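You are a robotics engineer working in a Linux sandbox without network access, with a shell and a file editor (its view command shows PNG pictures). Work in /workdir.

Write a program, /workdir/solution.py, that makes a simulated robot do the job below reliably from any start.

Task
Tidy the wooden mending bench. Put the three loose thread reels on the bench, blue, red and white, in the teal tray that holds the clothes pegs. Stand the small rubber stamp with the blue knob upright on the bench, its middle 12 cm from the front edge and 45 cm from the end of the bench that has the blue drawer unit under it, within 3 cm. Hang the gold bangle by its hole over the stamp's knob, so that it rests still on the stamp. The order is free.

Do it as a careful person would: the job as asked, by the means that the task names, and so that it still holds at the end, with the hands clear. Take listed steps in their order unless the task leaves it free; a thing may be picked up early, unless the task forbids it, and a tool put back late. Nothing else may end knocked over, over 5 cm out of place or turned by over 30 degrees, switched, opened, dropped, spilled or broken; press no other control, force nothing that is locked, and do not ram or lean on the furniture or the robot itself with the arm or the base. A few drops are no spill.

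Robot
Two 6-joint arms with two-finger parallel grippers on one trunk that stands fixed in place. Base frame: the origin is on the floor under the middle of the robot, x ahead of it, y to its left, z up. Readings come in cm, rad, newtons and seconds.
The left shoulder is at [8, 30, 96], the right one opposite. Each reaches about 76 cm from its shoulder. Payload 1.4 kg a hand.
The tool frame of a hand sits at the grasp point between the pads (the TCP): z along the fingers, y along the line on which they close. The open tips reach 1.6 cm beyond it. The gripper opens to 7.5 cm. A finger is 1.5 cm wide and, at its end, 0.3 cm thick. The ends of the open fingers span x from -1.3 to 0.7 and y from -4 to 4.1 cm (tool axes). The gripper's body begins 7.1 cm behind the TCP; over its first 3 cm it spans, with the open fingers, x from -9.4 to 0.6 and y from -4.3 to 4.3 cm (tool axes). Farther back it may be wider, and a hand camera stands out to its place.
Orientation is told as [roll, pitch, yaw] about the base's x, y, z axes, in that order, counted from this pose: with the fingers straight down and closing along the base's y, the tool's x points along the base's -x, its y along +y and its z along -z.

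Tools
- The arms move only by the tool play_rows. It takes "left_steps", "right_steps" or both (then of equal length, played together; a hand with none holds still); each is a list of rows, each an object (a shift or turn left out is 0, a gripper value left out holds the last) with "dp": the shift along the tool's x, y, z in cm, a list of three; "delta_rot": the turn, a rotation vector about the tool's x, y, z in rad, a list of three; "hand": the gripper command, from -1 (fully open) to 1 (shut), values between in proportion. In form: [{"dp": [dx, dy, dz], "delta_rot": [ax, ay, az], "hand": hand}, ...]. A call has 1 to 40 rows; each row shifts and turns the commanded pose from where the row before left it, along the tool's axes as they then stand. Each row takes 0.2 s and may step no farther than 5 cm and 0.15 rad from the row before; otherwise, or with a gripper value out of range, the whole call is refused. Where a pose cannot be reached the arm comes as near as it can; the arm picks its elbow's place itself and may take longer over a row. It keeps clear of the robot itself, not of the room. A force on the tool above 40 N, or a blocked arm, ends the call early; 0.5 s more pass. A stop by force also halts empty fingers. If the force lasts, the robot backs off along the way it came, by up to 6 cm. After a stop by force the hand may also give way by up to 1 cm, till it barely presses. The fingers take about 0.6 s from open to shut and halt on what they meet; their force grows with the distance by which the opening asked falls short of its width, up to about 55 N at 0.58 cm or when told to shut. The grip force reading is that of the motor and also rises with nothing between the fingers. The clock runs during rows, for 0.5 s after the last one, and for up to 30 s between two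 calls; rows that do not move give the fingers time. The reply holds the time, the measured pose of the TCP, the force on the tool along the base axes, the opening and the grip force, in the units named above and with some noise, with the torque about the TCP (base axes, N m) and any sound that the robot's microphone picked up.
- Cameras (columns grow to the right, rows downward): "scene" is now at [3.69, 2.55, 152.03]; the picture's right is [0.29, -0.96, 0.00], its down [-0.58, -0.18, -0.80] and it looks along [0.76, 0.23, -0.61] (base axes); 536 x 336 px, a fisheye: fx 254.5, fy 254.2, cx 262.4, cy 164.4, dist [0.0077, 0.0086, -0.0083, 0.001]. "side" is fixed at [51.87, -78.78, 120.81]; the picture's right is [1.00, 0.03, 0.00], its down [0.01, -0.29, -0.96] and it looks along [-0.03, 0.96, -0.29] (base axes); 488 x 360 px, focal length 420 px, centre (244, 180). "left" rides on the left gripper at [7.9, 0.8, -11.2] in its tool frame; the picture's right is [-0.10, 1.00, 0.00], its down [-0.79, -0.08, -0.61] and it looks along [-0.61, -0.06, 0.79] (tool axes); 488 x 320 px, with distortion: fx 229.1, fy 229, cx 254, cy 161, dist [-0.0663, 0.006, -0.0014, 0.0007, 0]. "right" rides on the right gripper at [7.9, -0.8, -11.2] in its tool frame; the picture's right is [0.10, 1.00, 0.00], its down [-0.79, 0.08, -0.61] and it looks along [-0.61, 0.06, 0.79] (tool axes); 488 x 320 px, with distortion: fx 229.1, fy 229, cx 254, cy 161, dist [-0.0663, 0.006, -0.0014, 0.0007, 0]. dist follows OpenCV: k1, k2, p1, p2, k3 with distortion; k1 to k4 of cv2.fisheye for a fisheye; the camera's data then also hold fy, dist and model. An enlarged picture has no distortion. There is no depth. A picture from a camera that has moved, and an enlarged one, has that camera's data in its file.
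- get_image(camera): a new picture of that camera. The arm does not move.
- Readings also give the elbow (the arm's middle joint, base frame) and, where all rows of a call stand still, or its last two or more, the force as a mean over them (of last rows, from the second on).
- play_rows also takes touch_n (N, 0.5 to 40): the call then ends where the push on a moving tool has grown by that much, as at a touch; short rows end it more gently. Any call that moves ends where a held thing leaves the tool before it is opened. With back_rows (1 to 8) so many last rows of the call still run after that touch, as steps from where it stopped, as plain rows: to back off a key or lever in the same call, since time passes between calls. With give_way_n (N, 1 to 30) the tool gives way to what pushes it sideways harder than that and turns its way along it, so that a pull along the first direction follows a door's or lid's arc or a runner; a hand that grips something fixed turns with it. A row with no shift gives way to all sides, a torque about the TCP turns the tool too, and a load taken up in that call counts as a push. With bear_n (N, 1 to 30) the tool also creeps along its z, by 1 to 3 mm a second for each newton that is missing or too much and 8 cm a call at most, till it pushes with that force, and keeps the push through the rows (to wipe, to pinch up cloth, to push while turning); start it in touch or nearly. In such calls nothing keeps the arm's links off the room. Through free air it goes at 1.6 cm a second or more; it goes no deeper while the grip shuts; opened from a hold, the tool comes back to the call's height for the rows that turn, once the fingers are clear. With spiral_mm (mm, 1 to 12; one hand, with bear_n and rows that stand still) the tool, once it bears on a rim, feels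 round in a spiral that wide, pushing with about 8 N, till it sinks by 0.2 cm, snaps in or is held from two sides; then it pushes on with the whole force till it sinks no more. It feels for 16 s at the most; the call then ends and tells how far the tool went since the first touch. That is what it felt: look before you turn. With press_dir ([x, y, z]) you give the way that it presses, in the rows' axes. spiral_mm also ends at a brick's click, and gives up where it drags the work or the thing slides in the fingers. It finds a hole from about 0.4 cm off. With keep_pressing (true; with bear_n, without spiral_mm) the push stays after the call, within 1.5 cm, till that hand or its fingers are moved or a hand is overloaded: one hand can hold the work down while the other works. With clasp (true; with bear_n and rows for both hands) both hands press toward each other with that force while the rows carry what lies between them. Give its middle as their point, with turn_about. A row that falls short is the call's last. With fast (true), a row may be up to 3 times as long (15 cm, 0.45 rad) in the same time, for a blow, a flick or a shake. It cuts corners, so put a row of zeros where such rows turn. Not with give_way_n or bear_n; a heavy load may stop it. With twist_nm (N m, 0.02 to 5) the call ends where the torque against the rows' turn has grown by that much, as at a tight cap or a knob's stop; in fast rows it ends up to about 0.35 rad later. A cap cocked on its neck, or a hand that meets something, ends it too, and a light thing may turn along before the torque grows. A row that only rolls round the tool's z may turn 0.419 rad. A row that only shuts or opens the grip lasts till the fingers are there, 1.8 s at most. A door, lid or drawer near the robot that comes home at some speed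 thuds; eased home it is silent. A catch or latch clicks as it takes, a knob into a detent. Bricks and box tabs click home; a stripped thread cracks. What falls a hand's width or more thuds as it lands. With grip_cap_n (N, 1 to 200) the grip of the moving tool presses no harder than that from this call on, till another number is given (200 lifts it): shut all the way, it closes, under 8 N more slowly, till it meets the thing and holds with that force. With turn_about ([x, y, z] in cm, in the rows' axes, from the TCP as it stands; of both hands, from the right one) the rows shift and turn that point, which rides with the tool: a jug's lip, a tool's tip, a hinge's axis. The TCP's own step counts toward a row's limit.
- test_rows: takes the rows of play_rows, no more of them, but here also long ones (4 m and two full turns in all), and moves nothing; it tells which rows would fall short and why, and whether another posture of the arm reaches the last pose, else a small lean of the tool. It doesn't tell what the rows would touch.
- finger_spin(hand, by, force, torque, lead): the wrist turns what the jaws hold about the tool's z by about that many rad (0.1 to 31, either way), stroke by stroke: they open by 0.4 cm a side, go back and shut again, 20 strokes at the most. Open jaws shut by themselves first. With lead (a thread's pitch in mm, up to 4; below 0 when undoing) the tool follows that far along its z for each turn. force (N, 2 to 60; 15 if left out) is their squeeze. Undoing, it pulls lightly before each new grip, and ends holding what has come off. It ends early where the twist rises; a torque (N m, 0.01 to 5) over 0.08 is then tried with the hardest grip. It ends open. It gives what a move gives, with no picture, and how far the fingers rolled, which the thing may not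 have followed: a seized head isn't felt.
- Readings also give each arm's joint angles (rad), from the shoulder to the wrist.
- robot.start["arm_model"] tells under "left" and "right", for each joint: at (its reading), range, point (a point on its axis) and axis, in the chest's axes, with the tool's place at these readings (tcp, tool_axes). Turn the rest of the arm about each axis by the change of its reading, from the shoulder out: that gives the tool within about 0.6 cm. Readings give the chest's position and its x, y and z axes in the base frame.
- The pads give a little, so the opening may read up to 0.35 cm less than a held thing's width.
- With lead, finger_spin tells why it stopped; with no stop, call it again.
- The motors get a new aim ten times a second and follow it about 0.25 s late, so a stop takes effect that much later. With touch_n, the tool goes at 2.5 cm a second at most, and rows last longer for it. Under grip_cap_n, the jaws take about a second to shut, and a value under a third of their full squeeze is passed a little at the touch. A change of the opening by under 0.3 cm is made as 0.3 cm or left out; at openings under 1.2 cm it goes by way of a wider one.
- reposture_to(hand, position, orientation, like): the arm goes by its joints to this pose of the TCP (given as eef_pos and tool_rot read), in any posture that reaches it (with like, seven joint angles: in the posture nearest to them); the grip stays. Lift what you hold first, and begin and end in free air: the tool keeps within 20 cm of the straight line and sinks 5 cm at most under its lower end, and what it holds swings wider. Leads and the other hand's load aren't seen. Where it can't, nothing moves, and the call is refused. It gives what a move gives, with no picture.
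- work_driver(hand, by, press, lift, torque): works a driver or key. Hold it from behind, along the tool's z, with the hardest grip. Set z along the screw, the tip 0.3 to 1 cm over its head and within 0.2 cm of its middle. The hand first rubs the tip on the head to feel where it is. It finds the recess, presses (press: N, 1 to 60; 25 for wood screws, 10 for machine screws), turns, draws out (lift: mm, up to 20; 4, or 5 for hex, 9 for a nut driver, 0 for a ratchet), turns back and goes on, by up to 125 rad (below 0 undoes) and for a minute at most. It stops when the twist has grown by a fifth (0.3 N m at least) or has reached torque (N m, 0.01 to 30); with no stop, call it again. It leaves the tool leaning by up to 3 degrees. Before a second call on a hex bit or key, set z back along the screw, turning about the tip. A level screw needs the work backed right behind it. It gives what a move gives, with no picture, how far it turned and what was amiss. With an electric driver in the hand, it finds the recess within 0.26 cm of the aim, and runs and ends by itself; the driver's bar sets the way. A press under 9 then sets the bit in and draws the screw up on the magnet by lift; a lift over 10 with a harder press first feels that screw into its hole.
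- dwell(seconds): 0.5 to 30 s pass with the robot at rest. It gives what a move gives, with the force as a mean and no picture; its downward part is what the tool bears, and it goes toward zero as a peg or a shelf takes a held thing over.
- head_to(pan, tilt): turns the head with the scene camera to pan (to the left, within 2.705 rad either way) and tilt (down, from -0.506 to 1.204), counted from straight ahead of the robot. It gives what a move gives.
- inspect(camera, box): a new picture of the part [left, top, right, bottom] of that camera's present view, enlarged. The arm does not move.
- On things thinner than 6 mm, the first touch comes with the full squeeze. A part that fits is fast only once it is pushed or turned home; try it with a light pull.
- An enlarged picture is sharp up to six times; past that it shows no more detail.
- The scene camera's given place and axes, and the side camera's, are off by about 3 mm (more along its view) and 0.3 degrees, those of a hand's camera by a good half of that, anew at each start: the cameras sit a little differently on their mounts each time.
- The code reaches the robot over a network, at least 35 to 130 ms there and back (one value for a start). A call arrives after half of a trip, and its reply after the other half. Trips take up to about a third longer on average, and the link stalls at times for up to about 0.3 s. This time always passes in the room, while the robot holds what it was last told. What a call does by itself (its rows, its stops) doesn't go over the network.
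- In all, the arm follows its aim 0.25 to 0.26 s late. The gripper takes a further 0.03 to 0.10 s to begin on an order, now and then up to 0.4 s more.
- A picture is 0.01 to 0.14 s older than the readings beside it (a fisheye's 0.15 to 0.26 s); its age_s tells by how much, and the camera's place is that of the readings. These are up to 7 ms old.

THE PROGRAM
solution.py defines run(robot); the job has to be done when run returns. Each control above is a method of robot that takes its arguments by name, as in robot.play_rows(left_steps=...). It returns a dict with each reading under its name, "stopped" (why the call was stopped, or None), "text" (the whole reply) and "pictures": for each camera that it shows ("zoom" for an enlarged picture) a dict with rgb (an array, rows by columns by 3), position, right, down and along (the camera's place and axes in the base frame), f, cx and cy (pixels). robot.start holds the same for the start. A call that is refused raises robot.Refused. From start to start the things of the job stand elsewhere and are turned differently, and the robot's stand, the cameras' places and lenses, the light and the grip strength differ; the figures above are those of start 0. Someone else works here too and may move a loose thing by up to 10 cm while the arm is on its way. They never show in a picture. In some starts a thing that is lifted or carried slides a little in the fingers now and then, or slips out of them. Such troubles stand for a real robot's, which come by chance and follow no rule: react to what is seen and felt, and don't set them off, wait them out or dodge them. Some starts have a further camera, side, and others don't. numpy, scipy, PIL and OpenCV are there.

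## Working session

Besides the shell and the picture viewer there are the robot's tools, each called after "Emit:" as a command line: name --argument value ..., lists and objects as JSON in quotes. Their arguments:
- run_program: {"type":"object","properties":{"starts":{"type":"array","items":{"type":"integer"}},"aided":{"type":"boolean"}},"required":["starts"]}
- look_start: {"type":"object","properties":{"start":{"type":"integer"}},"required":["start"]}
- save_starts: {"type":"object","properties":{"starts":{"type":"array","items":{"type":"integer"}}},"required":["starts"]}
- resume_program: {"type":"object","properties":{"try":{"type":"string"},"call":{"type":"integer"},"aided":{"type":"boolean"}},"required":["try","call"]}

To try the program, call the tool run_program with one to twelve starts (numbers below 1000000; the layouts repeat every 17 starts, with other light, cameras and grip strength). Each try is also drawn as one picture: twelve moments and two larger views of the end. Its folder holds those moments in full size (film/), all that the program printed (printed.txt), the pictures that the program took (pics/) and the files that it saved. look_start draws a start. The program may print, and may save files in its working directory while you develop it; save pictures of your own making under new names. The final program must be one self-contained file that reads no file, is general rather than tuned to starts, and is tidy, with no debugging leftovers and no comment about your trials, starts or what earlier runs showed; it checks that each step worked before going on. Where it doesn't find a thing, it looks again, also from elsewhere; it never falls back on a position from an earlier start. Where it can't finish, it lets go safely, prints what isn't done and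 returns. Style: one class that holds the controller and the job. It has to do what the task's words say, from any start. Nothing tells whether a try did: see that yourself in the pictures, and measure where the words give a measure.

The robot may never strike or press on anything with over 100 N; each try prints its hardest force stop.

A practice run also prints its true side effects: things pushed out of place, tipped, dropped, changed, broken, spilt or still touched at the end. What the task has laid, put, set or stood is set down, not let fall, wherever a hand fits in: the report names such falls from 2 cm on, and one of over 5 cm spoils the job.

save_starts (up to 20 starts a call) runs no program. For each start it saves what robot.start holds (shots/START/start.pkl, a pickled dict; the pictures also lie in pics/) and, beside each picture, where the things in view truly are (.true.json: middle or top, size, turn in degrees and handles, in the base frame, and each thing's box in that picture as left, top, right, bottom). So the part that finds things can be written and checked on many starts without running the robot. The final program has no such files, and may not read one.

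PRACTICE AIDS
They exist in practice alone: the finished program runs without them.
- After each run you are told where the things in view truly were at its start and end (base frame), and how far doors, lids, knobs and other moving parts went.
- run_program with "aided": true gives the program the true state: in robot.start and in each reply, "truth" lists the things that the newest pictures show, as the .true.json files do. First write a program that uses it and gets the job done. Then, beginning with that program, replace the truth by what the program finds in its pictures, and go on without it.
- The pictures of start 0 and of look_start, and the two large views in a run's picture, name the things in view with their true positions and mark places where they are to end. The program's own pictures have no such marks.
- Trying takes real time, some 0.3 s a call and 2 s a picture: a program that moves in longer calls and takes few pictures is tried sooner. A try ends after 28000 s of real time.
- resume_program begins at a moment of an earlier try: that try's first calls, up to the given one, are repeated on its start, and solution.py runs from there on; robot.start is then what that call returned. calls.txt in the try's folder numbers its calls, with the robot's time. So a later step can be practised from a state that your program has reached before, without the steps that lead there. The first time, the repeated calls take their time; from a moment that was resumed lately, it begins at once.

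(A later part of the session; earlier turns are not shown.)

```bash
cd /workdir; sed "s/\['stops so far.*//" runs/008_start6/printed.txt | cut -c1-260 | sed -n '5,42p'; echo; grep -n -A22 STAMP runs/008_start1/printed.txt | cut -c1-140 | head -14; grep RING runs/008_start5/printed.txt
```

```text
   r [ 33. -25. 100.] err [0.08 0.17 0.32] [ 0.009 -0.006 -0.001]  F [-1.3, -1.0, -2.2] w 7.5 0.0 
REEL [46.4 -1.4 88. ] 0.52
  over r [44.  -3.1 97.8] err [-0.04 -0.22  0.31] [ 0.01  -0.015 -0.009]  F [-5.7, -4.8, -3.0] w 4.99 0.1 
  hover r [44.8 -2.6 93.3] err [-0.1  -0.    0.79] [ 0.008 -0.011 -0.005]  F [-0.2, -0.8, 1.5] w 4.99 0.1 
  hover r [44.8 -2.6 93.3] err [ 0.    0.01 -0.03] [ 0.007 -0.011 -0.005]  F [-0.8, -0.3, 2.5] w 4.99 0.1 
  at r [46.4 -1.4 88.8] err [0.75 0.57 3.44] [ 0.053 -0.065 -0.005]  F [-6.6, -4.8, 6.8] w 4.99 0.0 
  at r [46.4 -1.4 88.8] err [2.22 2.07 3.32] [ 0.14  -0.163  0.005]  F [0.5, -1.3, 14.9] w 4.99 0.0 
  at r [46.4 -1.4 88.8] err [0.91 1.13 0.42] [ 0.138 -0.142  0.011] stopped in row 3 (right hand): the force on the tool passed its limit at 177 N (the readings are from after the stop); the commanded pose is now the measured one F [0.3, 0.5, 1.1] w 4.99 0.1 
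  grip 0 -> 0.0 11.2 None [47.14, -0.45, 89.0]
  lift r [46.4 -1.4 95.8] err [-0.19 -0.26 -0.28] [-0.01   0.01  -0.001]  F [-8.9, -6.4, -3.3] w 0.0 11.1 
  carry r [ 53.5 -10.7  95.2] err [-0.29  0.09  0.07] [-0.015  0.005  0.005]  F [0.0, 0.3, 0.8] w 0.0 10.7 
  down r [ 53.5 -10.7  92.2] err [-0.31 -0.07 -0.05] [-0.019  0.015  0.   ]  F [5.6, 2.3, 3.2] w 0.0 10.9 
  touch r [ 53.5 -10.7  89.9] err [-0.23 -0.15  0.2 ] [-0.017  0.008 -0.002]  F [3.0, 2.1, 2.4] w 0.0 10.5 
  grip 4.2 -> 4.22 0.1 None [53.27, -10.86, 89.96]
  up r [ 53.5 -10.7  98.2] err [-0.28 -0.08 -0.16] [-0.017  0.008  0.001]  F [-9.5, -4.1, -3.8] w 4.22 0.0 
REEL [39.4 13.8 88. ] 0.52
  over r [37.6 11.4 97.8] err [-0.07 -0.4  -0.37] [-0.012  0.011 -0.009]  F [-5.0, -7.3, -2.9] w 5.02 0.0 
  hover r [38.2 12.2 93.3] err [-0.04 -0.29  0.08] [-0.012  0.011 -0.009]  F [-2.8, -4.1, 0.5] w 5.02 0.0 
  at r [39.4 13.8 88.8] err [0.25 0.65 3.37] [ 0.061 -0.029  0.002]  F [-7.6, -9.1, 5.4] w 5.02 0.1 
  at r [39.4 13.8 88.8] err [1.16 1.83 3.22] [ 0.149 -0.09   0.002]  F [-1.3, -2.1, 14.2] w 5.02 0.1 
  at r [39.4 13.8 88.8] err [0.85 1.53 0.82] [ 0.204 -0.127  0.005]  F [-0.4, -1.5, 7.4] w 5.02 0.1 
  grip 0 -> 0.0 13.2 None [39.07, 15.66, 88.75]
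  lift r [39.4 13.8 95.8] err [-0.47 -0.03 -0.47] [-0.005  0.014  0.   ]  F [-10.3, -12.2, -5.5] w 0.0 13.5 
  carry r [ 50.  -19.7  95.2] err [-0.21 -0.19 -0.81] [-0.026  0.028 -0.004]  F [-1.2, 0.5, -0.8] w 0.0 14.0 
  down r [ 50.  -19.7  92.2] err [-0.39 -0.2  -0.31] [-0.026  0.021 -0.005]  F [5.4, 0.8, 1.1] w 0.0 13.8 
  touch r [ 50.  -19.7  89.9] err [-0.28 -0.29  0.29] [-0.02   0.007 -0.006]  F [3.3, 1.8, 1.9] w 0.0 13.6 
  grip 4.2 -> 4.15 0.0 None [49.69, -19.99, 90.15]
  up r [ 50.  -19.7  98.2] err [-0.28 -0.28 -1.22] [-0.026  0.03  -0.006]  F [0.2, -0.4, -2.0] w 4.15 0.1 
REEL [58.1 -3.8 88. ] 0.6400000000000001
  over r [55.4 -5.1 97.8] err [ 0.01 -0.18 -0.13] [-0.013  0.001 -0.01 ]  F [-10.7, -5.8, -4.2] w 4.96 0.1 
  hover r [56.3 -4.7 93.3] err [-0.31 -0.28  0.11] [-0.015  0.006 -0.01 ]  F [1.1, 0.4, 3.0] w 4.96 0.0 
  at r [58.1 -3.8 88.8] err [-0.44 -0.5   0.14] [-0.018  0.01  -0.01 ]  F [-4.3, -1.9, 1.3] w 4.96 0.0 
  at r [58.1 -3.8 88.8] err [-0.22 -0.22  0.13] [-0.021  0.016 -0.008]  F [-7.5, -4.2, 1.0] w 4.96 0.1 
  at r [58.1 -3.8 88.8] err [-0.04 -0.1   0.12] [-0.022  0.018 -0.006]  F [-8.4, -3.9, 0.8] w 4.96 0.1 
  grip 0 -> 2.6 16.9 None [58.66, -3.43, 88.96]
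  lift r [58.1 -3.8 95.8] err [-0.53 -0.32  0.11] [-0.013  0.001 -0.006]  F [-12.8, -5.9, -3.6] w 2.6 16.5 
  carry r [ 46.5 -10.7  95.2] err [-0.41  0.01 -0.88] [-0.026  0.025 -0.002]  F [6.1, 4.1, 0.0] w 2.6 16.8 
  down r [ 46.5 -10.7  92.2] err [-0.45 -0.18 -0.2 ] [-0.018  0.01  -0.003]  F [2.5, 2.2, 2.0] w 2.6 16.9 

53:STAMP [56.4  5.9 89.8] 0.6000000000000001
54-  over l [ 53.7   7.2 100.7] err [0.21 0.36 0.5 ] [-0.005 -0.014  0.014]  F [-0.5, 0.5, 0.4] w 5.51 0.1 
55-  hover l [54.6  6.8 96.2] err [0.02 0.38 0.91] [-0.005 -0.012  0.012]  F [-0.4, -0.8, 3.2] w 5.51 0.1 
56-  hover l [54.6  6.8 96.2] err [0.04 0.02 0.02] [-0.003 -0.011  0.007]  F [-0.5, 0.9, 1.7] w 5.51 0.0 
57-  at l [56.4  5.9 91.7] err [-0.14  0.29  0.46] [0.002 0.001 0.009]  F [-8.8, 4.0, -1.5] w 5.51 0.0 
58-  at l [56.4  5.9 91.7] err [ 0.02  0.1  -0.12] [0.003 0.004 0.007]  F [-8.8, 4.0, -1.8] w 5.51 0.1 
59-  grip 0 -> 2.97 16.3 None [56.75, 5.8, 91.8]
60-  lift l [56.4  5.9 95.7] err [-0.21  0.12  0.  ] [0.004 0.002 0.003]  F [-10.8, 5.3, -4.4] w 3.0 18.6 
61-  carry l [45.   0.  94.7] err [-0.16  0.11 -0.6 ] [ 0.012  0.021 -0.002]  F [6.5, -5.1, 0.1] w 3.0 18.2 
62-  touch l [45.   0.  91.1] err [-0.09 -0.01  1.  ] [-0.002  0.003 -0.001]  F [3.4, -2.6, 6.1] w 3.0 18.4 
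63-  touch l [45.   0.  91.1] err [ 0.16 -0.12  1.01] [-0.014 -0.014 -0.001]  F [1.9, -1.7, 9.3] w 3.0 18.2 
64-  grip 5.5 -> 5.48 0.0 None [45.16, -0.14, 92.2]
65-  up l [ 45.    0.  100.7] err [ 0.05  0.07 -0.17] [-0.003  0.003 -0.001]  F [-5.3, 4.4, -3.4] w 5.48 0.1 
66-   l [ 25.  42. 105.] err [-0.29  0.09 -0.15] [0.007 0.001 0.003]  F [-1.3, -2.5, -2.7] w 5.48 0.1 
RING [61.2 13.  86.5] 0.56 [61.40887047 16.56579099 88.52858627]
```

View /workdir/runs/008_start6/film.png

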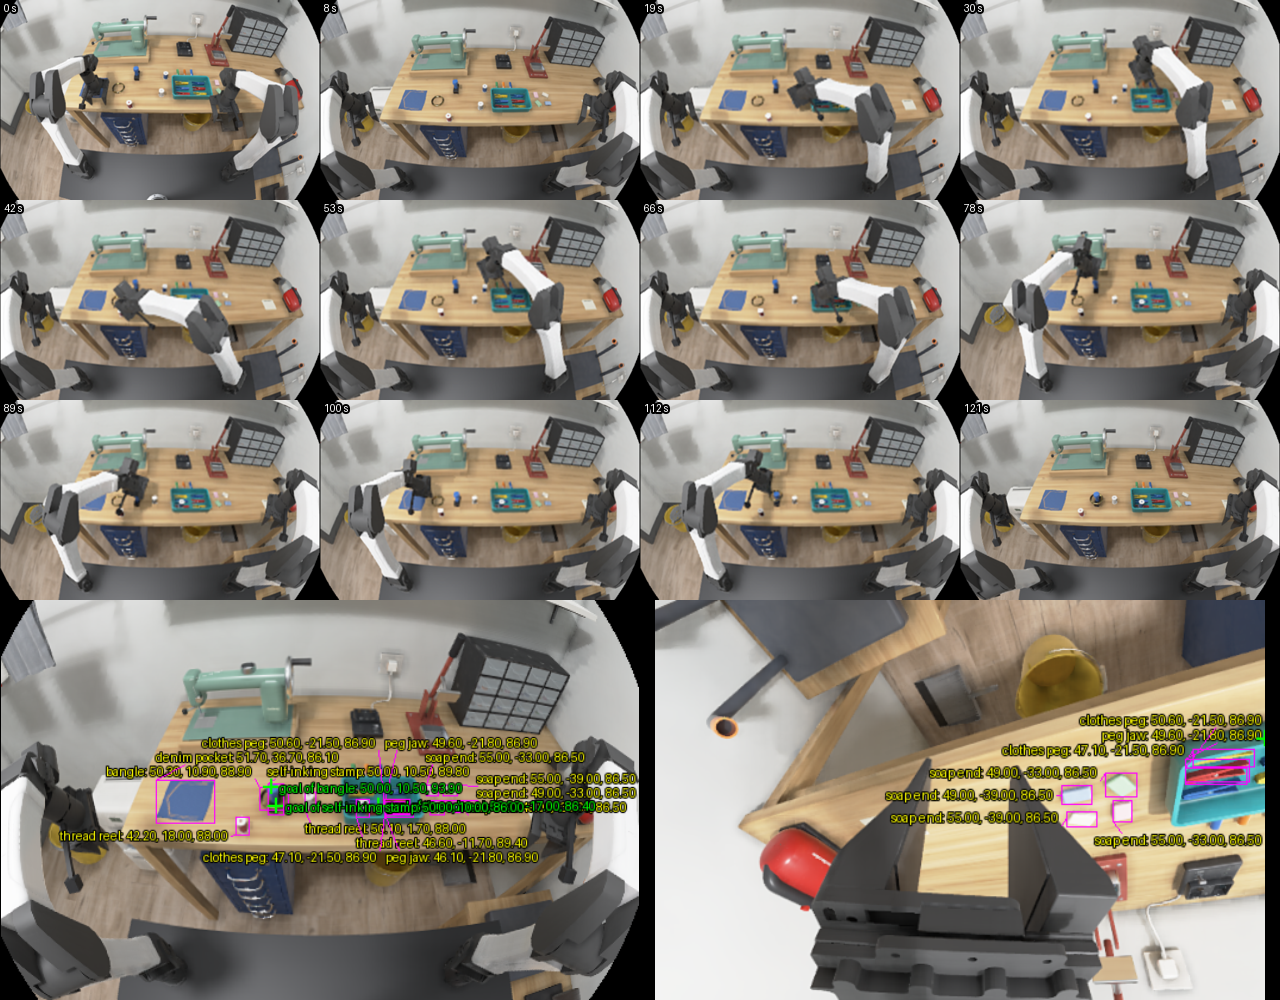

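```bash
cd /workdir && ls && cat dev.py && cat solution.py
```

```text
__pycache__
aided1.py
dev.py
grid.py
m1.py
m2.py
mont.py
pics
runs
shape.py
shots
showlog.py
solution.py
start0
summ.py
v
import numpy as np, os, time, pickle, cv2
from scipy.spatial.transform import Rotation as Rot
R0=np.diag([-1.,1,-1])
def pose(r,h):
    return np.array(r[h+'_eef_pos'],float), Rot.from_euler('xyz',r[h+'_tool_rot']).as_matrix()@R0
def orient(yaw,pitch,roll=0):
    return Rot.from_euler('ZYX',[yaw,-pitch,roll]).as_matrix()@R0
def rows(p0,Ra,p1,Rb,step=3.0,rstep=0.1):
    rv=Rot.from_matrix(Ra.T@Rb).as_rotvec(); d=p1-p0
    n=int(max(1,np.ceil(np.linalg.norm(d)/step),np.ceil(np.linalg.norm(rv)/rstep)))
    out=[];R=Ra
    for i in range(n):
        out.append({'dp':list(map(float,R.T@d/n)),'delta_rot':list(map(float,rv/n))}); R=R@Rot.from_rotvec(rv/n).as_matrix()
    return out
def proj(c,P):
    P=np.atleast_2d(P)-c['position']; X=P@c['right'];Y=P@c['down'];Z=P@c['along']
    x,y=X/Z,Y/Z; m=c.get('model')
    if m=='fisheye':
        r=np.hypot(x,y)+1e-12; t=np.arctan(r); k=c['dist']; td=t*(1+k[0]*t**2+k[1]*t**4+k[2]*t**6+k[3]*t**8); x,y=x*td/r,y*td/r
    elif m=='radial':
        k1,k2,p1,p2,k3=c['dist']; r2=x*x+y*y; g=1+k1*r2+k2*r2**2+k3*r2**3
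        x,y=x*g+2*p1*x*y+p2*(r2+2*x*x), y*g+p1*(r2+2*y*y)+2*p2*x*y
    return np.stack([c['cx']+c['f']*x,c['cy']+c.get('fy',c['f'])*y],-1)
class Dev:
    def __init__(s,robot):
        s.robot=robot; s.r=robot.start; s.cmd={h:pose(s.r,h) for h in('left','right')}; s.log=[]; s.truth=robot.start.get('truth')
    def go(s,h,p,R,hand=None,step=3.0,**k):
        p=np.array(p,float); rs=rows(*s.cmd[h],p,R,step)
        if hand is not None:
            for x in rs: x['hand']=hand
        s.r=r=s.robot.play_rows(**{h+'_steps':rs},**k); s.cmd[h]=(p,R)
        q,Q=pose(r,h)
        print(h,'cmd',p.round(2),'err',(q-p).round(2),Rot.from_matrix(Q@R.T).as_rotvec().round(3),r['stopped'],'F',r[h+'_force'],'q',r[h+'_joint angles'],'w',r[h+'_grip_width'],r[h+'_grasp_force'])
        return r
    def pic(s,cam,tag='',box=None):
        r=s.robot.get_image(camera=cam) if box is None else s.robot.inspect(camera=cam,box=[int(b) for b in box])
        p=r['pictures'][cam if box is None else 'zoom']
        s.log.append(dict(tag=tag,cam=cam,pic=p,read={k:v for k,v in s.r.items() if k not in('pictures','text')},truth=r.get('truth'))); return p
    def save(s): pickle.dump(s.log,open('log.pkl','wb'))

def ik(model,chest,P,Rs):
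    P=np.atleast_2d(P)-chest; N=len(P); use=[i for i,a in enumerate(model['axis']) if any(a)]
    at=np.array(model['at'])[use]; lim=np.array(model['range'])[use]; pt=np.array(model['point'])[use]; ax=np.array(model['axis'])[use]; ax/=np.linalg.norm(ax,axis=1)[:,None]
    M=Rot.from_matrix(np.array(model['tool_axes']).T); tcp=np.array(model['tcp']); G=Rot.from_matrix(np.array(Rs).reshape(-1,3,3))
    q=np.tile(at,(N,1)); q[:,0]+=ax[0,2]*np.arctan2(P[:,1]-pt[0,1],P[:,0]-pt[0,0])
    for it in range(25):
        R=Rot.identity(N); t=np.zeros((N,3)); A=[];O=[]
        for i in range(6):
            A.append(R.apply(ax[i])); O.append(R.apply(pt[i])+t); R=R*Rot.from_rotvec(np.outer(q[:,i]-at[i],ax[i])); t=O[-1]-R.apply(pt[i])
        p=R.apply(tcp)+t; e=np.c_[P-p,20*(G*(R*M).inv()).as_rotvec()]
        J=np.stack([np.c_[np.cross(a,p-o),20*a] for a,o in zip(A,O)],2)
        dq=np.linalg.solve(J.transpose(0,2,1)@J+2*np.eye(6),(J.transpose(0,2,1)@e[...,None]))[...,0]
        q=np.clip(q+np.clip(dq,-.4,.4),lim[:,0],lim[:,1])
    return q,np.linalg.norm(e,axis=1),np.minimum(q-lim[:,0],lim[:,1]-q).min(1)
class Dev2(Dev):
    def things(s,r=None):
        T=(r or s.robot.get_image(camera='scene'))['truth']; return T['things'] if isinstance(T,dict) else T
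    def mv(s,h,p,R=None,hand=None,step=3.0,tol=None,say='',**k):
        for i in range(1 if tol is None else 4):
            q,Q=pose(s.r,h); R=Q if R is None else R; p=np.array(p,float)
            if i and np.abs(p-q).max()<tol: break
            rs=rows(q,Q,p,R,step)
            if hand is not None:
                for x in rs: x['hand']=hand
            s.r=r=s.robot.play_rows(**{h+'_steps':rs},**k); q,Q=pose(r,h)
            print(' ',say,h[0],p.round(1),'err',(q-p).round(2),Rot.from_matrix(Q@R.T).as_rotvec().round(3),r['stopped'] or '','F',r[h+'_force'],'w',r[h+'_grip_width'],r[h+'_grasp_force'],[x for x in r['text'].split('\n') if 'sound' in x or 'heard' in x] or '')
            if r['stopped']: break
        return r
    def grip(s,h,w,**k):
        s.r=r=s.robot.play_rows(**{h+'_steps':[{'hand':1-2*w/7.5}]},**k); print('  grip',w,'->',r[h+'_grip_width'],r[h+'_grasp_force'],r['stopped'],r[h+'_eef_pos'])
    def look(s,h,P,tag,w=75):
        q,Q=pose(s.r,h); c=dict(s.robot.start['pictures'][h]); q0,Q0=pose(s.robot.start,h); D=Q@Q0.T
        c['position']=q+D@(c['position']-q0)
        for k in('right','down','along'): c[k]=D@c[k]
        u=np.clip(proj(c,P)[0],[w*1.52,w],[488-w*1.52,320-w]); s.pic(h,tag,[u[0]-w*1.52,u[1]-w,u[0]+w*1.52,u[1]+w]); s.log[-1]['P']=P
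    def pitch(s,h,Ps,lo=0.52):
        y0=30 if h=='left' else -30
        for th in np.arange(lo,0.95,0.04):
            q,e,m=ik(s.robot.start['arm_model'][h],np.array(s.r['chest position']),np.array(Ps),[orient(np.arctan2(P[1]-y0,P[0]-6),th) for P in Ps])
            if e.max()<.1 and q[:,2].min()>.62 and m.min()>.05: return th
        return th

class Dev3(Dev2):
    def mv(s,h,p,R=None,hand=None,step=3.0,tol=None,say='',n=3,**k):
        p=np.array(p,float)
        for i in range(1 if tol is None else n):
            q,Q=pose(s.r,h); c,C=s.cmd[h]; R=C if R is None else R
            if i and np.abs(p-q).max()<tol: break
            aim=p if i==0 else c+p-q
            rs=rows(c,C,aim,R,step)
            if hand is not None:
                for x in rs: x['hand']=hand
            s.r=r=s.robot.play_rows(**{h+'_steps':rs},**k); q,Q=pose(r,h); s.cmd[h]=(aim,R) if not r['stopped'] else (q,Q)
            s.moves.append((h,aim,R,r[h+'_eef_pos'],r[h+'_tool_rot'],r[h+'_joint angles'],r['stopped']))
            print(' ',say,h[0],p.round(1),'err',(q-p).round(2),Rot.from_matrix(Q@R.T).as_rotvec().round(3),r['stopped'] or '','F',r[h+'_force'],'w',r[h+'_grip_width'],r[h+'_grasp_force'],[x for x in r['text'].split('\n') if not x.startswith(('left','right','che','head','clock'))] or '')
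            if r['stopped']: break
        return r
    moves=[]
    def save(s): pickle.dump(s.log,open('log.pkl','wb')); pickle.dump(s.moves,open('moves.pkl','wb'))
import sys; sys.path.insert(0,'/workdir')
from dev import *
def run(robot):
    d=Dev3(robot)
    try: job(d,robot)
    except SystemExit: pass
    finally: d.save()
def job(d,robot):
    A=lambda *a:np.array(a,float); Z=A(0,0,1)
    yaw=lambda h,P:np.arctan2(P[1]-(30 if h=='left' else -30),P[0]-6)
    park={'left':([25,42,105],orient(0.5,0.3)),'right':([25,-45,105],orient(-0.5,0.3))}
    for h in park: d.mv(h,pose(d.r,h)[0]+10*Z); d.mv(h,*park[h])
    d.r=robot.head_to(pan=0,tilt=0.9)
    sc=d.pic('scene','all'); T=d.things(d.log[-1])
    get=lambda T,n:[t for t in T if n in t['name'] and 'centre' in t]
    d.pic('scene','area',[175,100,375,220]); d.pic('scene','edge',[85,110,245,230])
    tray=A(*[t for t in T if t['name']=='teal peg tray'][0]['top'])
    for t in get(T,'stamp')+get(T,'bangle')+get(T,'reel')[:1]+[dict(name='tray',centre=tray)]:
        u=proj(sc,A(*t['centre']))[0]; d.pic('scene',t['name'],[u[0]-45,u[1]-45,u[0]+45,u[1]+45])
    def say(T): print([(t['name'][-5:],t['centre'],t.get('tilt')) for t in get(T,'reel')+get(T,'stamp')+get(T,'bangle')])
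    def pick(h,P,G,R,w,tag):
        back=A(*R[:2,2],0); back/=np.linalg.norm(back)
        d.mv(h,G+9*Z-3*back,R,hand=1-2*w/7.5,say='over')
        d.mv(h,G+4.5*Z-2*back,R,say='hover',tol=.5); d.look(h,P,tag+' hover')
        c=[A(*t['centre']) for t in get(d.things(d.log[-1]),{'ring':'bangle'}.get(tag,tag))]
        if not c or min(np.linalg.norm(x-P) for x in c)>.3:
            print('MOVED',tag,P,c); d.pic('scene','moved',[175,100,375,220]); say(d.things(d.log[-1])); raise SystemExit
        d.mv(h,G,R,say='at',tol=.2,step=1.5); d.look(h,P,tag+' at')
    spots=[tray+A(3.5,6.3,0),tray+A(0,-2.7,0),tray+A(-3.5,6.3,0)]
    h='right'; d.mv(h,[33,-25,100],orient(.2,.5))
    for k,t in enumerate(sorted(get(T,'reel'),key=lambda t:np.hypot(t['centre'][0]-6,t['centre'][1]+30))):
        P=A(*t['centre']); G=P+0.8*Z; th=d.pitch(h,[G,G+6*Z]); R=orient(yaw(h,G),th); print('REEL',P,th)
        pick(h,P,G,R,5,'reel')
        d.grip(h,0,grip_cap_n=20); d.mv(h,G+7*Z,R,say='lift'); d.look(h,pose(d.r,h)[0]-.8*Z,'reel held')
        S=spots[k].copy(); S[2]=87.4+2.8; R=orient(yaw(h,S),th)
        d.mv(h,S+5*Z,R,say='carry'); d.mv(h,S+2*Z,R,say='down',tol=.4)
        d.look(h,S,'reel tray',110)
        d.mv(h,S-.3*Z,R,say='touch',step=1,tol=.3,n=2)
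        d.grip(h,4.2); d.mv(h,S+8*Z,R,say='up')
    d.mv(h,*park[h]); d.pic('scene','area2',[175,100,375,220]); T=d.things(d.log[-1]); say(T)
    h='left'; d.mv(h,[35,28,103],orient(0,.5))
    t=get(T,'stamp')[0]; P=A(*t['centre']); G=P+1.9*Z; th=d.pitch(h,[G,G+6*Z]); R=orient(yaw(h,G),th); print('STAMP',P,th)
    pick(h,P,G,R,5.5,'stamp'); d.grip(h,0,grip_cap_n=20); d.mv(h,G+4*Z,R,say='lift'); d.look(h,pose(d.r,h)[0]-1.9*Z,'stamp held',90)
    S=A(tray[0],tray[1]+27,G[2]); R=orient(yaw(h,S),th); d.mv(h,S+3*Z,R,say='carry')
    d.mv(h,S-.6*Z,R,say='touch',step=1,tol=.3,n=2)
    d.grip(h,5.5); d.mv(h,S+9*Z,R,say='up'); d.mv(h,*park[h]); d.pic('scene','area3',[175,100,375,220]); T=d.things(d.log[-1]); say(T)
    P=A(*get(T,'bangle')[0]['centre']); S=A(*get(T,'stamp')[0]['centre'])
    th=d.pitch(h,[P+A(0,3,.7),P+6*Z,S+8*Z]); y=yaw(h,P); R=orient(y,th); side=A(-np.sin(y),np.cos(y),0); roll=Rot.from_rotvec(-0.2*A(np.cos(y),np.sin(y),0)).as_matrix(); R=roll@R
    G=P+3.2*side+A(0,0,-.5+2.6)-1.6*R[:,2]-1.4*Z; print('RING',P,th,G)
    d.mv(h,[35,28,103],orient(0,.5)); pick(h,P,G+.6*Z,R,3,'ring')
    d.mv(h,G-1.1*Z,R,say='touch',step=1,tol=.2,n=2); d.look(h,P,'ring touch')
    d.grip(h,0,grip_cap_n=25); q,Q=pose(d.r,h); off=Q.T@(P-q); d.mv(h,q+10*Z,R,say='lift',tol=.6); q,Q=pose(d.r,h); d.look(h,q+Q@off,'ring held')
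    R=Rot.from_euler('z',yaw(h,S)-y).as_matrix()@R; C=A(S[0],S[1],86+3.1); G=C-R@off
    d.mv(h,G+7*Z,R,say='carry',tol=.3); d.look(h,S+2*Z,'ring over',110)
    d.mv(h,G+3*Z,R,say='down',tol=.25,step=1); d.look(h,S,'ring down',110)
    d.mv(h,G-.3*Z,R,say='touch',step=1,tol=.2,n=2); d.look(h,S,'ring on',110)
    d.grip(h,1.8); d.mv(h,pose(d.r,h)[0]+9*Z+R[:,1]*1.5,R,say='up',step=1.5); d.mv(h,*park[h]); d.pic('scene','area4',[175,100,375,220]); say(d.things(d.log[-1]))
    u=proj(sc,S)[0]; d.pic('scene','done',[u[0]-45,u[1]-45,u[0]+45,u[1]+45])
```

```bash
cd /workdir && cat shape.py && cat showlog.py grid.py && ls runs runs/008_start6 && cat shots/0/*scene*.true.json 2>/dev/null | head -c 3000; ls shots/0 shots/0/pics
```

```text
from dev import *
from grid import grid
from scipy.optimize import least_squares
def lathe(prof,n=32):
    a=np.arange(n)*2*np.pi/n
    return np.vstack([np.c_[r*np.cos(a),r*np.sin(a),np.full(n,z)] for r,z in prof])
def box(a,b,z0,z1,c=0.1):
    P=[]
    for sx in(-1,1):
        for sy in(-1,1):
            for z,sz in((z0,-1),(z1,1)):
                P+= [[sx*a,sy*(b-c),z-sz*c],[sx*(a-c),sy*b,z-sz*c],[sx*(a-c),sy*(b-c),z]]
    return np.array(P)
def stamp(s):
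    a,b,z0,z1,r0,rn,zn,rh,zh,rt,zt=s
    return [('pad',box(a-.2,b-.2,0,z0,0.01)),('dark',box(a,b,z0,z1,.12)),('blue',lathe([(r0,z1),(rn,zn)])),('blue',lathe([(rn,zn),(rh,zh),(rt,zt)]))]
def reel(s):
    R,r,t,H=s
    return [('white',lathe([(R,0),(R,t)])),('thread',lathe([(r,t),(r,H-t)])),('white',lathe([(R,H-t),(R,H)]))]
def contour(parts,T,c,step=4):
    Rm,p=T; hulls=[];out=[]
    for k,(m,V) in enumerate(parts):
        u=proj(c,V@Rm.T+p); i=cv2.convexHull(u.astype(np.float32),returnPoints=False)[:,0]; hulls.append((i,u[i]))
    for k,(i,u) in enumerate(hulls):
        d=np.roll(u,-1,0)-u; l=np.hypot(*d.T); cs=np.r_[0,np.cumsum(l)]; s=np.arange(step/2,cs[-1],step); j=np.searchsorted(cs,s,'right')-1; w=(s-cs[j])/l[j]
        q=u[j]+w[:,None]*d[j]; n=np.c_[d[j,1],-d[j,0]]/l[j,None]; keep=np.ones(len(s),bool)
        for k2,(i2,u2) in enumerate(hulls):
            if k2>k or (k2!=k and parts[k2][0]==parts[k][0]):
                d2=np.roll(u2,-1,0)-u2; n2=np.c_[d2[:,1],-d2[:,0]]/np.hypot(*d2.T)[:,None]
                keep&=((q+n*1.0)@n2.T-(u2*n2).sum(1)).max(1)>0
        out+=[(k,i[a],i[(a+1)%len(i)],b,nn) for a,b,nn in zip(j[keep],w[keep],n[keep])]
    return out
def pts(parts,con): return np.array([parts[k][1][a]*(1-w)+parts[k][1][b]*w for k,a,b,w,n in con])
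def torus(s,T,c):
    Rm,p=T; a=np.arange(60)*2*np.pi/60; er=np.c_[np.cos(a),np.sin(a),0*a]; C=er*s[0]+[0,0,s[1]]
    v=Rm.T@(c['position']-p)-C; n=np.cross(v,np.cross([0,0,1],er)); n/=np.linalg.norm(n,axis=1)[:,None]
    er=np.vstack([er,er]); n=np.vstack([n,-n])
    X=er*s[0]+[0,0,s[1]]+n*s[1]; u=proj(c,X@Rm.T+p); m=proj(c,(X+n*.01)@Rm.T+p)-u
    return er,n,m/np.hypot(*m.T)[:,None]
def snap(im,u,n,W):
    t=np.arange(-W,W+.01,.5); S=(u[:,None]+t[None,:,None]*n[:,None]-.5).astype(np.float32)
    I=cv2.remap(im,S[...,0],S[...,1],cv2.INTER_LINEAR); g=np.linalg.norm(I[:,2:]-I[:,:-2],axis=2); tt=t[1:-1]
    j=np.clip((g*np.exp(-.5*(tt/W)**2)).argmax(1),1,len(tt)-2); r=np.arange(len(u)); a,b,cc=g[r,j-1],g[r,j],g[r,j+1]
    off=np.clip((a-cc)/(2*np.minimum(a-2*b+cc,-1e-6)),-1,1)
    h,w=im.shape[:2]; ok=(u[:,0]>3)&(u[:,0]<w-3)&(u[:,1]>3)&(u[:,1]<h-3)
    return u+(tt[j]+.5*off)[:,None]*n, np.where(ok,np.minimum(b/8,1),0)
def fit(kind,views,s0,fixed=()):
    # views: (pic, p0, yaw, shift px)
    s=np.array(s0,float); xs=[]
    for c,p,yaw,px in views:
        h={'stamp':7.6,'reel':4,'ring':.55}[kind]; P=p+[0,0,h]; dist=(P-c['position'])@c['along']
        u=proj(c,P)[0]; d=np.zeros(3) if px is None else ((px[0]-u[0])*c['right']+(px[1]-u[1])*c['down'])*dist/c['f']
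        xs.append(np.r_[d,0,0,0])
    xs=np.array(xs); mk={'stamp':stamp,'reel':reel}.get(kind)
    ims=[cv2.GaussianBlur(v[0]['rgb'].astype(np.float32),(0,0),0.9) for v in views]
    def T(v,x): return Rot.from_rotvec(x[3:]).as_matrix()@Rot.from_euler('z',v[2]).as_matrix(), v[1]+x[:3]
    for it,W in enumerate([14,14,12,10,8,8,6,6,5,4,4,3,3,3]):
        obs=[]
        for v,x,im in zip(views,xs,ims):
            Rm,p=T(v,x)
            if mk: parts=mk(s); con=contour(parts,(Rm,p),v[0]); X=pts(parts,con); n=np.array([q[4] for q in con])
            else: er,nn,n=torus(s,(Rm,p),v[0]); con=(er,nn); X=er*s[0]+[0,0,s[1]]+nn*s[1]
            e,w=snap(im,proj(v[0],X@Rm.T+p),n,W); obs.append((con,n,e,w))
        def res(z):
            ss=z[:len(s)]; r=[(ss-s0)*np.array([1000 if (i in fixed or it<2) else 1 for i in range(len(s))])]; parts=mk(ss) if mk else None
            for v,x,(con,n,e,w) in zip(views,z[len(s):].reshape(-1,6),obs):
                Rm,p=T(v,x); X=pts(parts,con) if mk else con[0]*ss[0]+[0,0,ss[1]]+con[1]*ss[1]
                sc=v[0]['position'][2]>140
                r+=[((proj(v[0],X@Rm.T+p)-e)*n).sum(1)*w, x[3:]*(300 if sc else 10), [x[2]*(20 if sc else .3)]]
            return np.concatenate(r)
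        z=least_squares(res,np.r_[s,xs.ravel()],loss='soft_l1',f_scale=0.7,max_nfev=6).x; s=z[:len(s)]; xs=z[len(s):].reshape(-1,6)
    print(kind,s.round(3)); print(np.c_[xs[:,:3],np.degrees(xs[:,3:])].round(2))
    out=[]
    for v,x,(con,n,e,w) in zip(views,xs,obs):
        Rm,p=T(v,x); X=pts(mk(s),con) if mk else con[0]*s[0]+[0,0,s[1]]+con[1]*s[1]; u=proj(v[0],X@Rm.T+p)
        k=380/max(np.ptp(u,axis=0)+20); o=u.min(0)-10
        im=cv2.warpAffine(v[0]['rgb'][:,:,::-1].copy(),np.array([[k,0,-k*(o[0]-.5)-.5],[0,k,-k*(o[1]-.5)-.5]]),(380,380),flags=cv2.INTER_CUBIC)
        for q in (u-o)*k: cv2.circle(im,tuple(np.floor(q).astype(int)),1,(0,255,0),-1)
        out.append(im)
    return out
if __name__=='__main__':
    np.set_printoptions(suppress=True)
    L=pickle.load(open('runs/005_start0/log.pkl','rb')); P=lambda i:L[i]['pic']
    p=np.array([61.1,2.3,86]); y=np.radians(129)
    o=fit('stamp',[(P(1),p,y,None),(P(16),p,y,(254,237)),(P(18),p,y,(255,245)),(P(14),p,y,(258,187))],[3,1.5,.3,2.5,1.1,.8,4,1.5,6.4,1.25,7.6],fixed=(10,))
    p=np.array([44.1,-6.6,86])
    o+=fit('reel',[(P(6),p,0,None),(P(25),p,0,(253,190)),(P(27),p,0,(251,205)),(P(29),p,0,(245,214))],[1.33,1.22,.22,4],fixed=(3,))
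    p=np.array([47.4,18.5,86])
    o+=fit('ring',[(P(2),p,0,None),(P(8),p,0,(246,125)),(P(10),p,0,(248,142)),(P(12),p,0,(251,138))],[3.2,.55])
    grid(o,'v/a.png',4)
import sys,pickle,cv2,numpy as np
from grid import grid
L=pickle.load(open(sys.argv[1]+'/log.pkl','rb')); keys=sys.argv[4:]
ims=[]
for i,l in enumerate(L):
    if any(k in l['tag'] for k in keys):
        im=l['pic']['rgb'][:,:,::-1].copy()
        if im.shape[0]>400: im=im[108:428,24:512].copy()
        cv2.putText(im,f"{i} {l['tag']}",(4,16),0,.6,(0,255,255),2); ims.append(im)
grid(ims,'v/a.png',int(sys.argv[2]),int(sys.argv[3]))
import sys, cv2, numpy as np
def grid(files,out,cols=3,cell=None):
    ims=[cv2.imread(f) if isinstance(f,str) else f for f in files]
    if cell: ims=[cv2.resize(i,None,fx=cell/max(i.shape[:2]),fy=cell/max(i.shape[:2]),interpolation=cv2.INTER_AREA) for i in ims]
    H=max(i.shape[0] for i in ims); W=max(i.shape[1] for i in ims)
    cs=[]
    for f,i in zip(files,ims):
        c=np.zeros((H,W,3),np.uint8); c[:i.shape[0],:i.shape[1]]=i
        if isinstance(f,str): cv2.putText(c,f.split('/')[-1][:-4],(4,14),0,0.45,(0,255,255),1)
        cs.append(c)
    while len(cs)%cols: cs.append(np.zeros_like(cs[0]))
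    cv2.imwrite(out,np.vstack([np.hstack(cs[i:i+cols]) for i in range(0,len(cs),cols)]))
if __name__=='__main__':
    grid(sys.argv[3:],sys.argv[1],int(sys.argv[2]))
runs:
003_start3
004_start0
005_start0
006_start0
007_start0
008_start1
008_start2
008_start4
008_start5
008_start6
008_start9

runs/008_start6:
calls.txt
film
film.png
log.pkl
moves.pkl
pics
printed.txt
solution.py
shots/0:
pics
start.pkl

shots/0/pics:
000_left.json
000_left.png
000_left.true.json
000_right.json
000_right.png
000_right.true.json
000_scene.json
000_scene.png
000_scene.true.json
000_side.json
000_side.png
000_side.true.json
```

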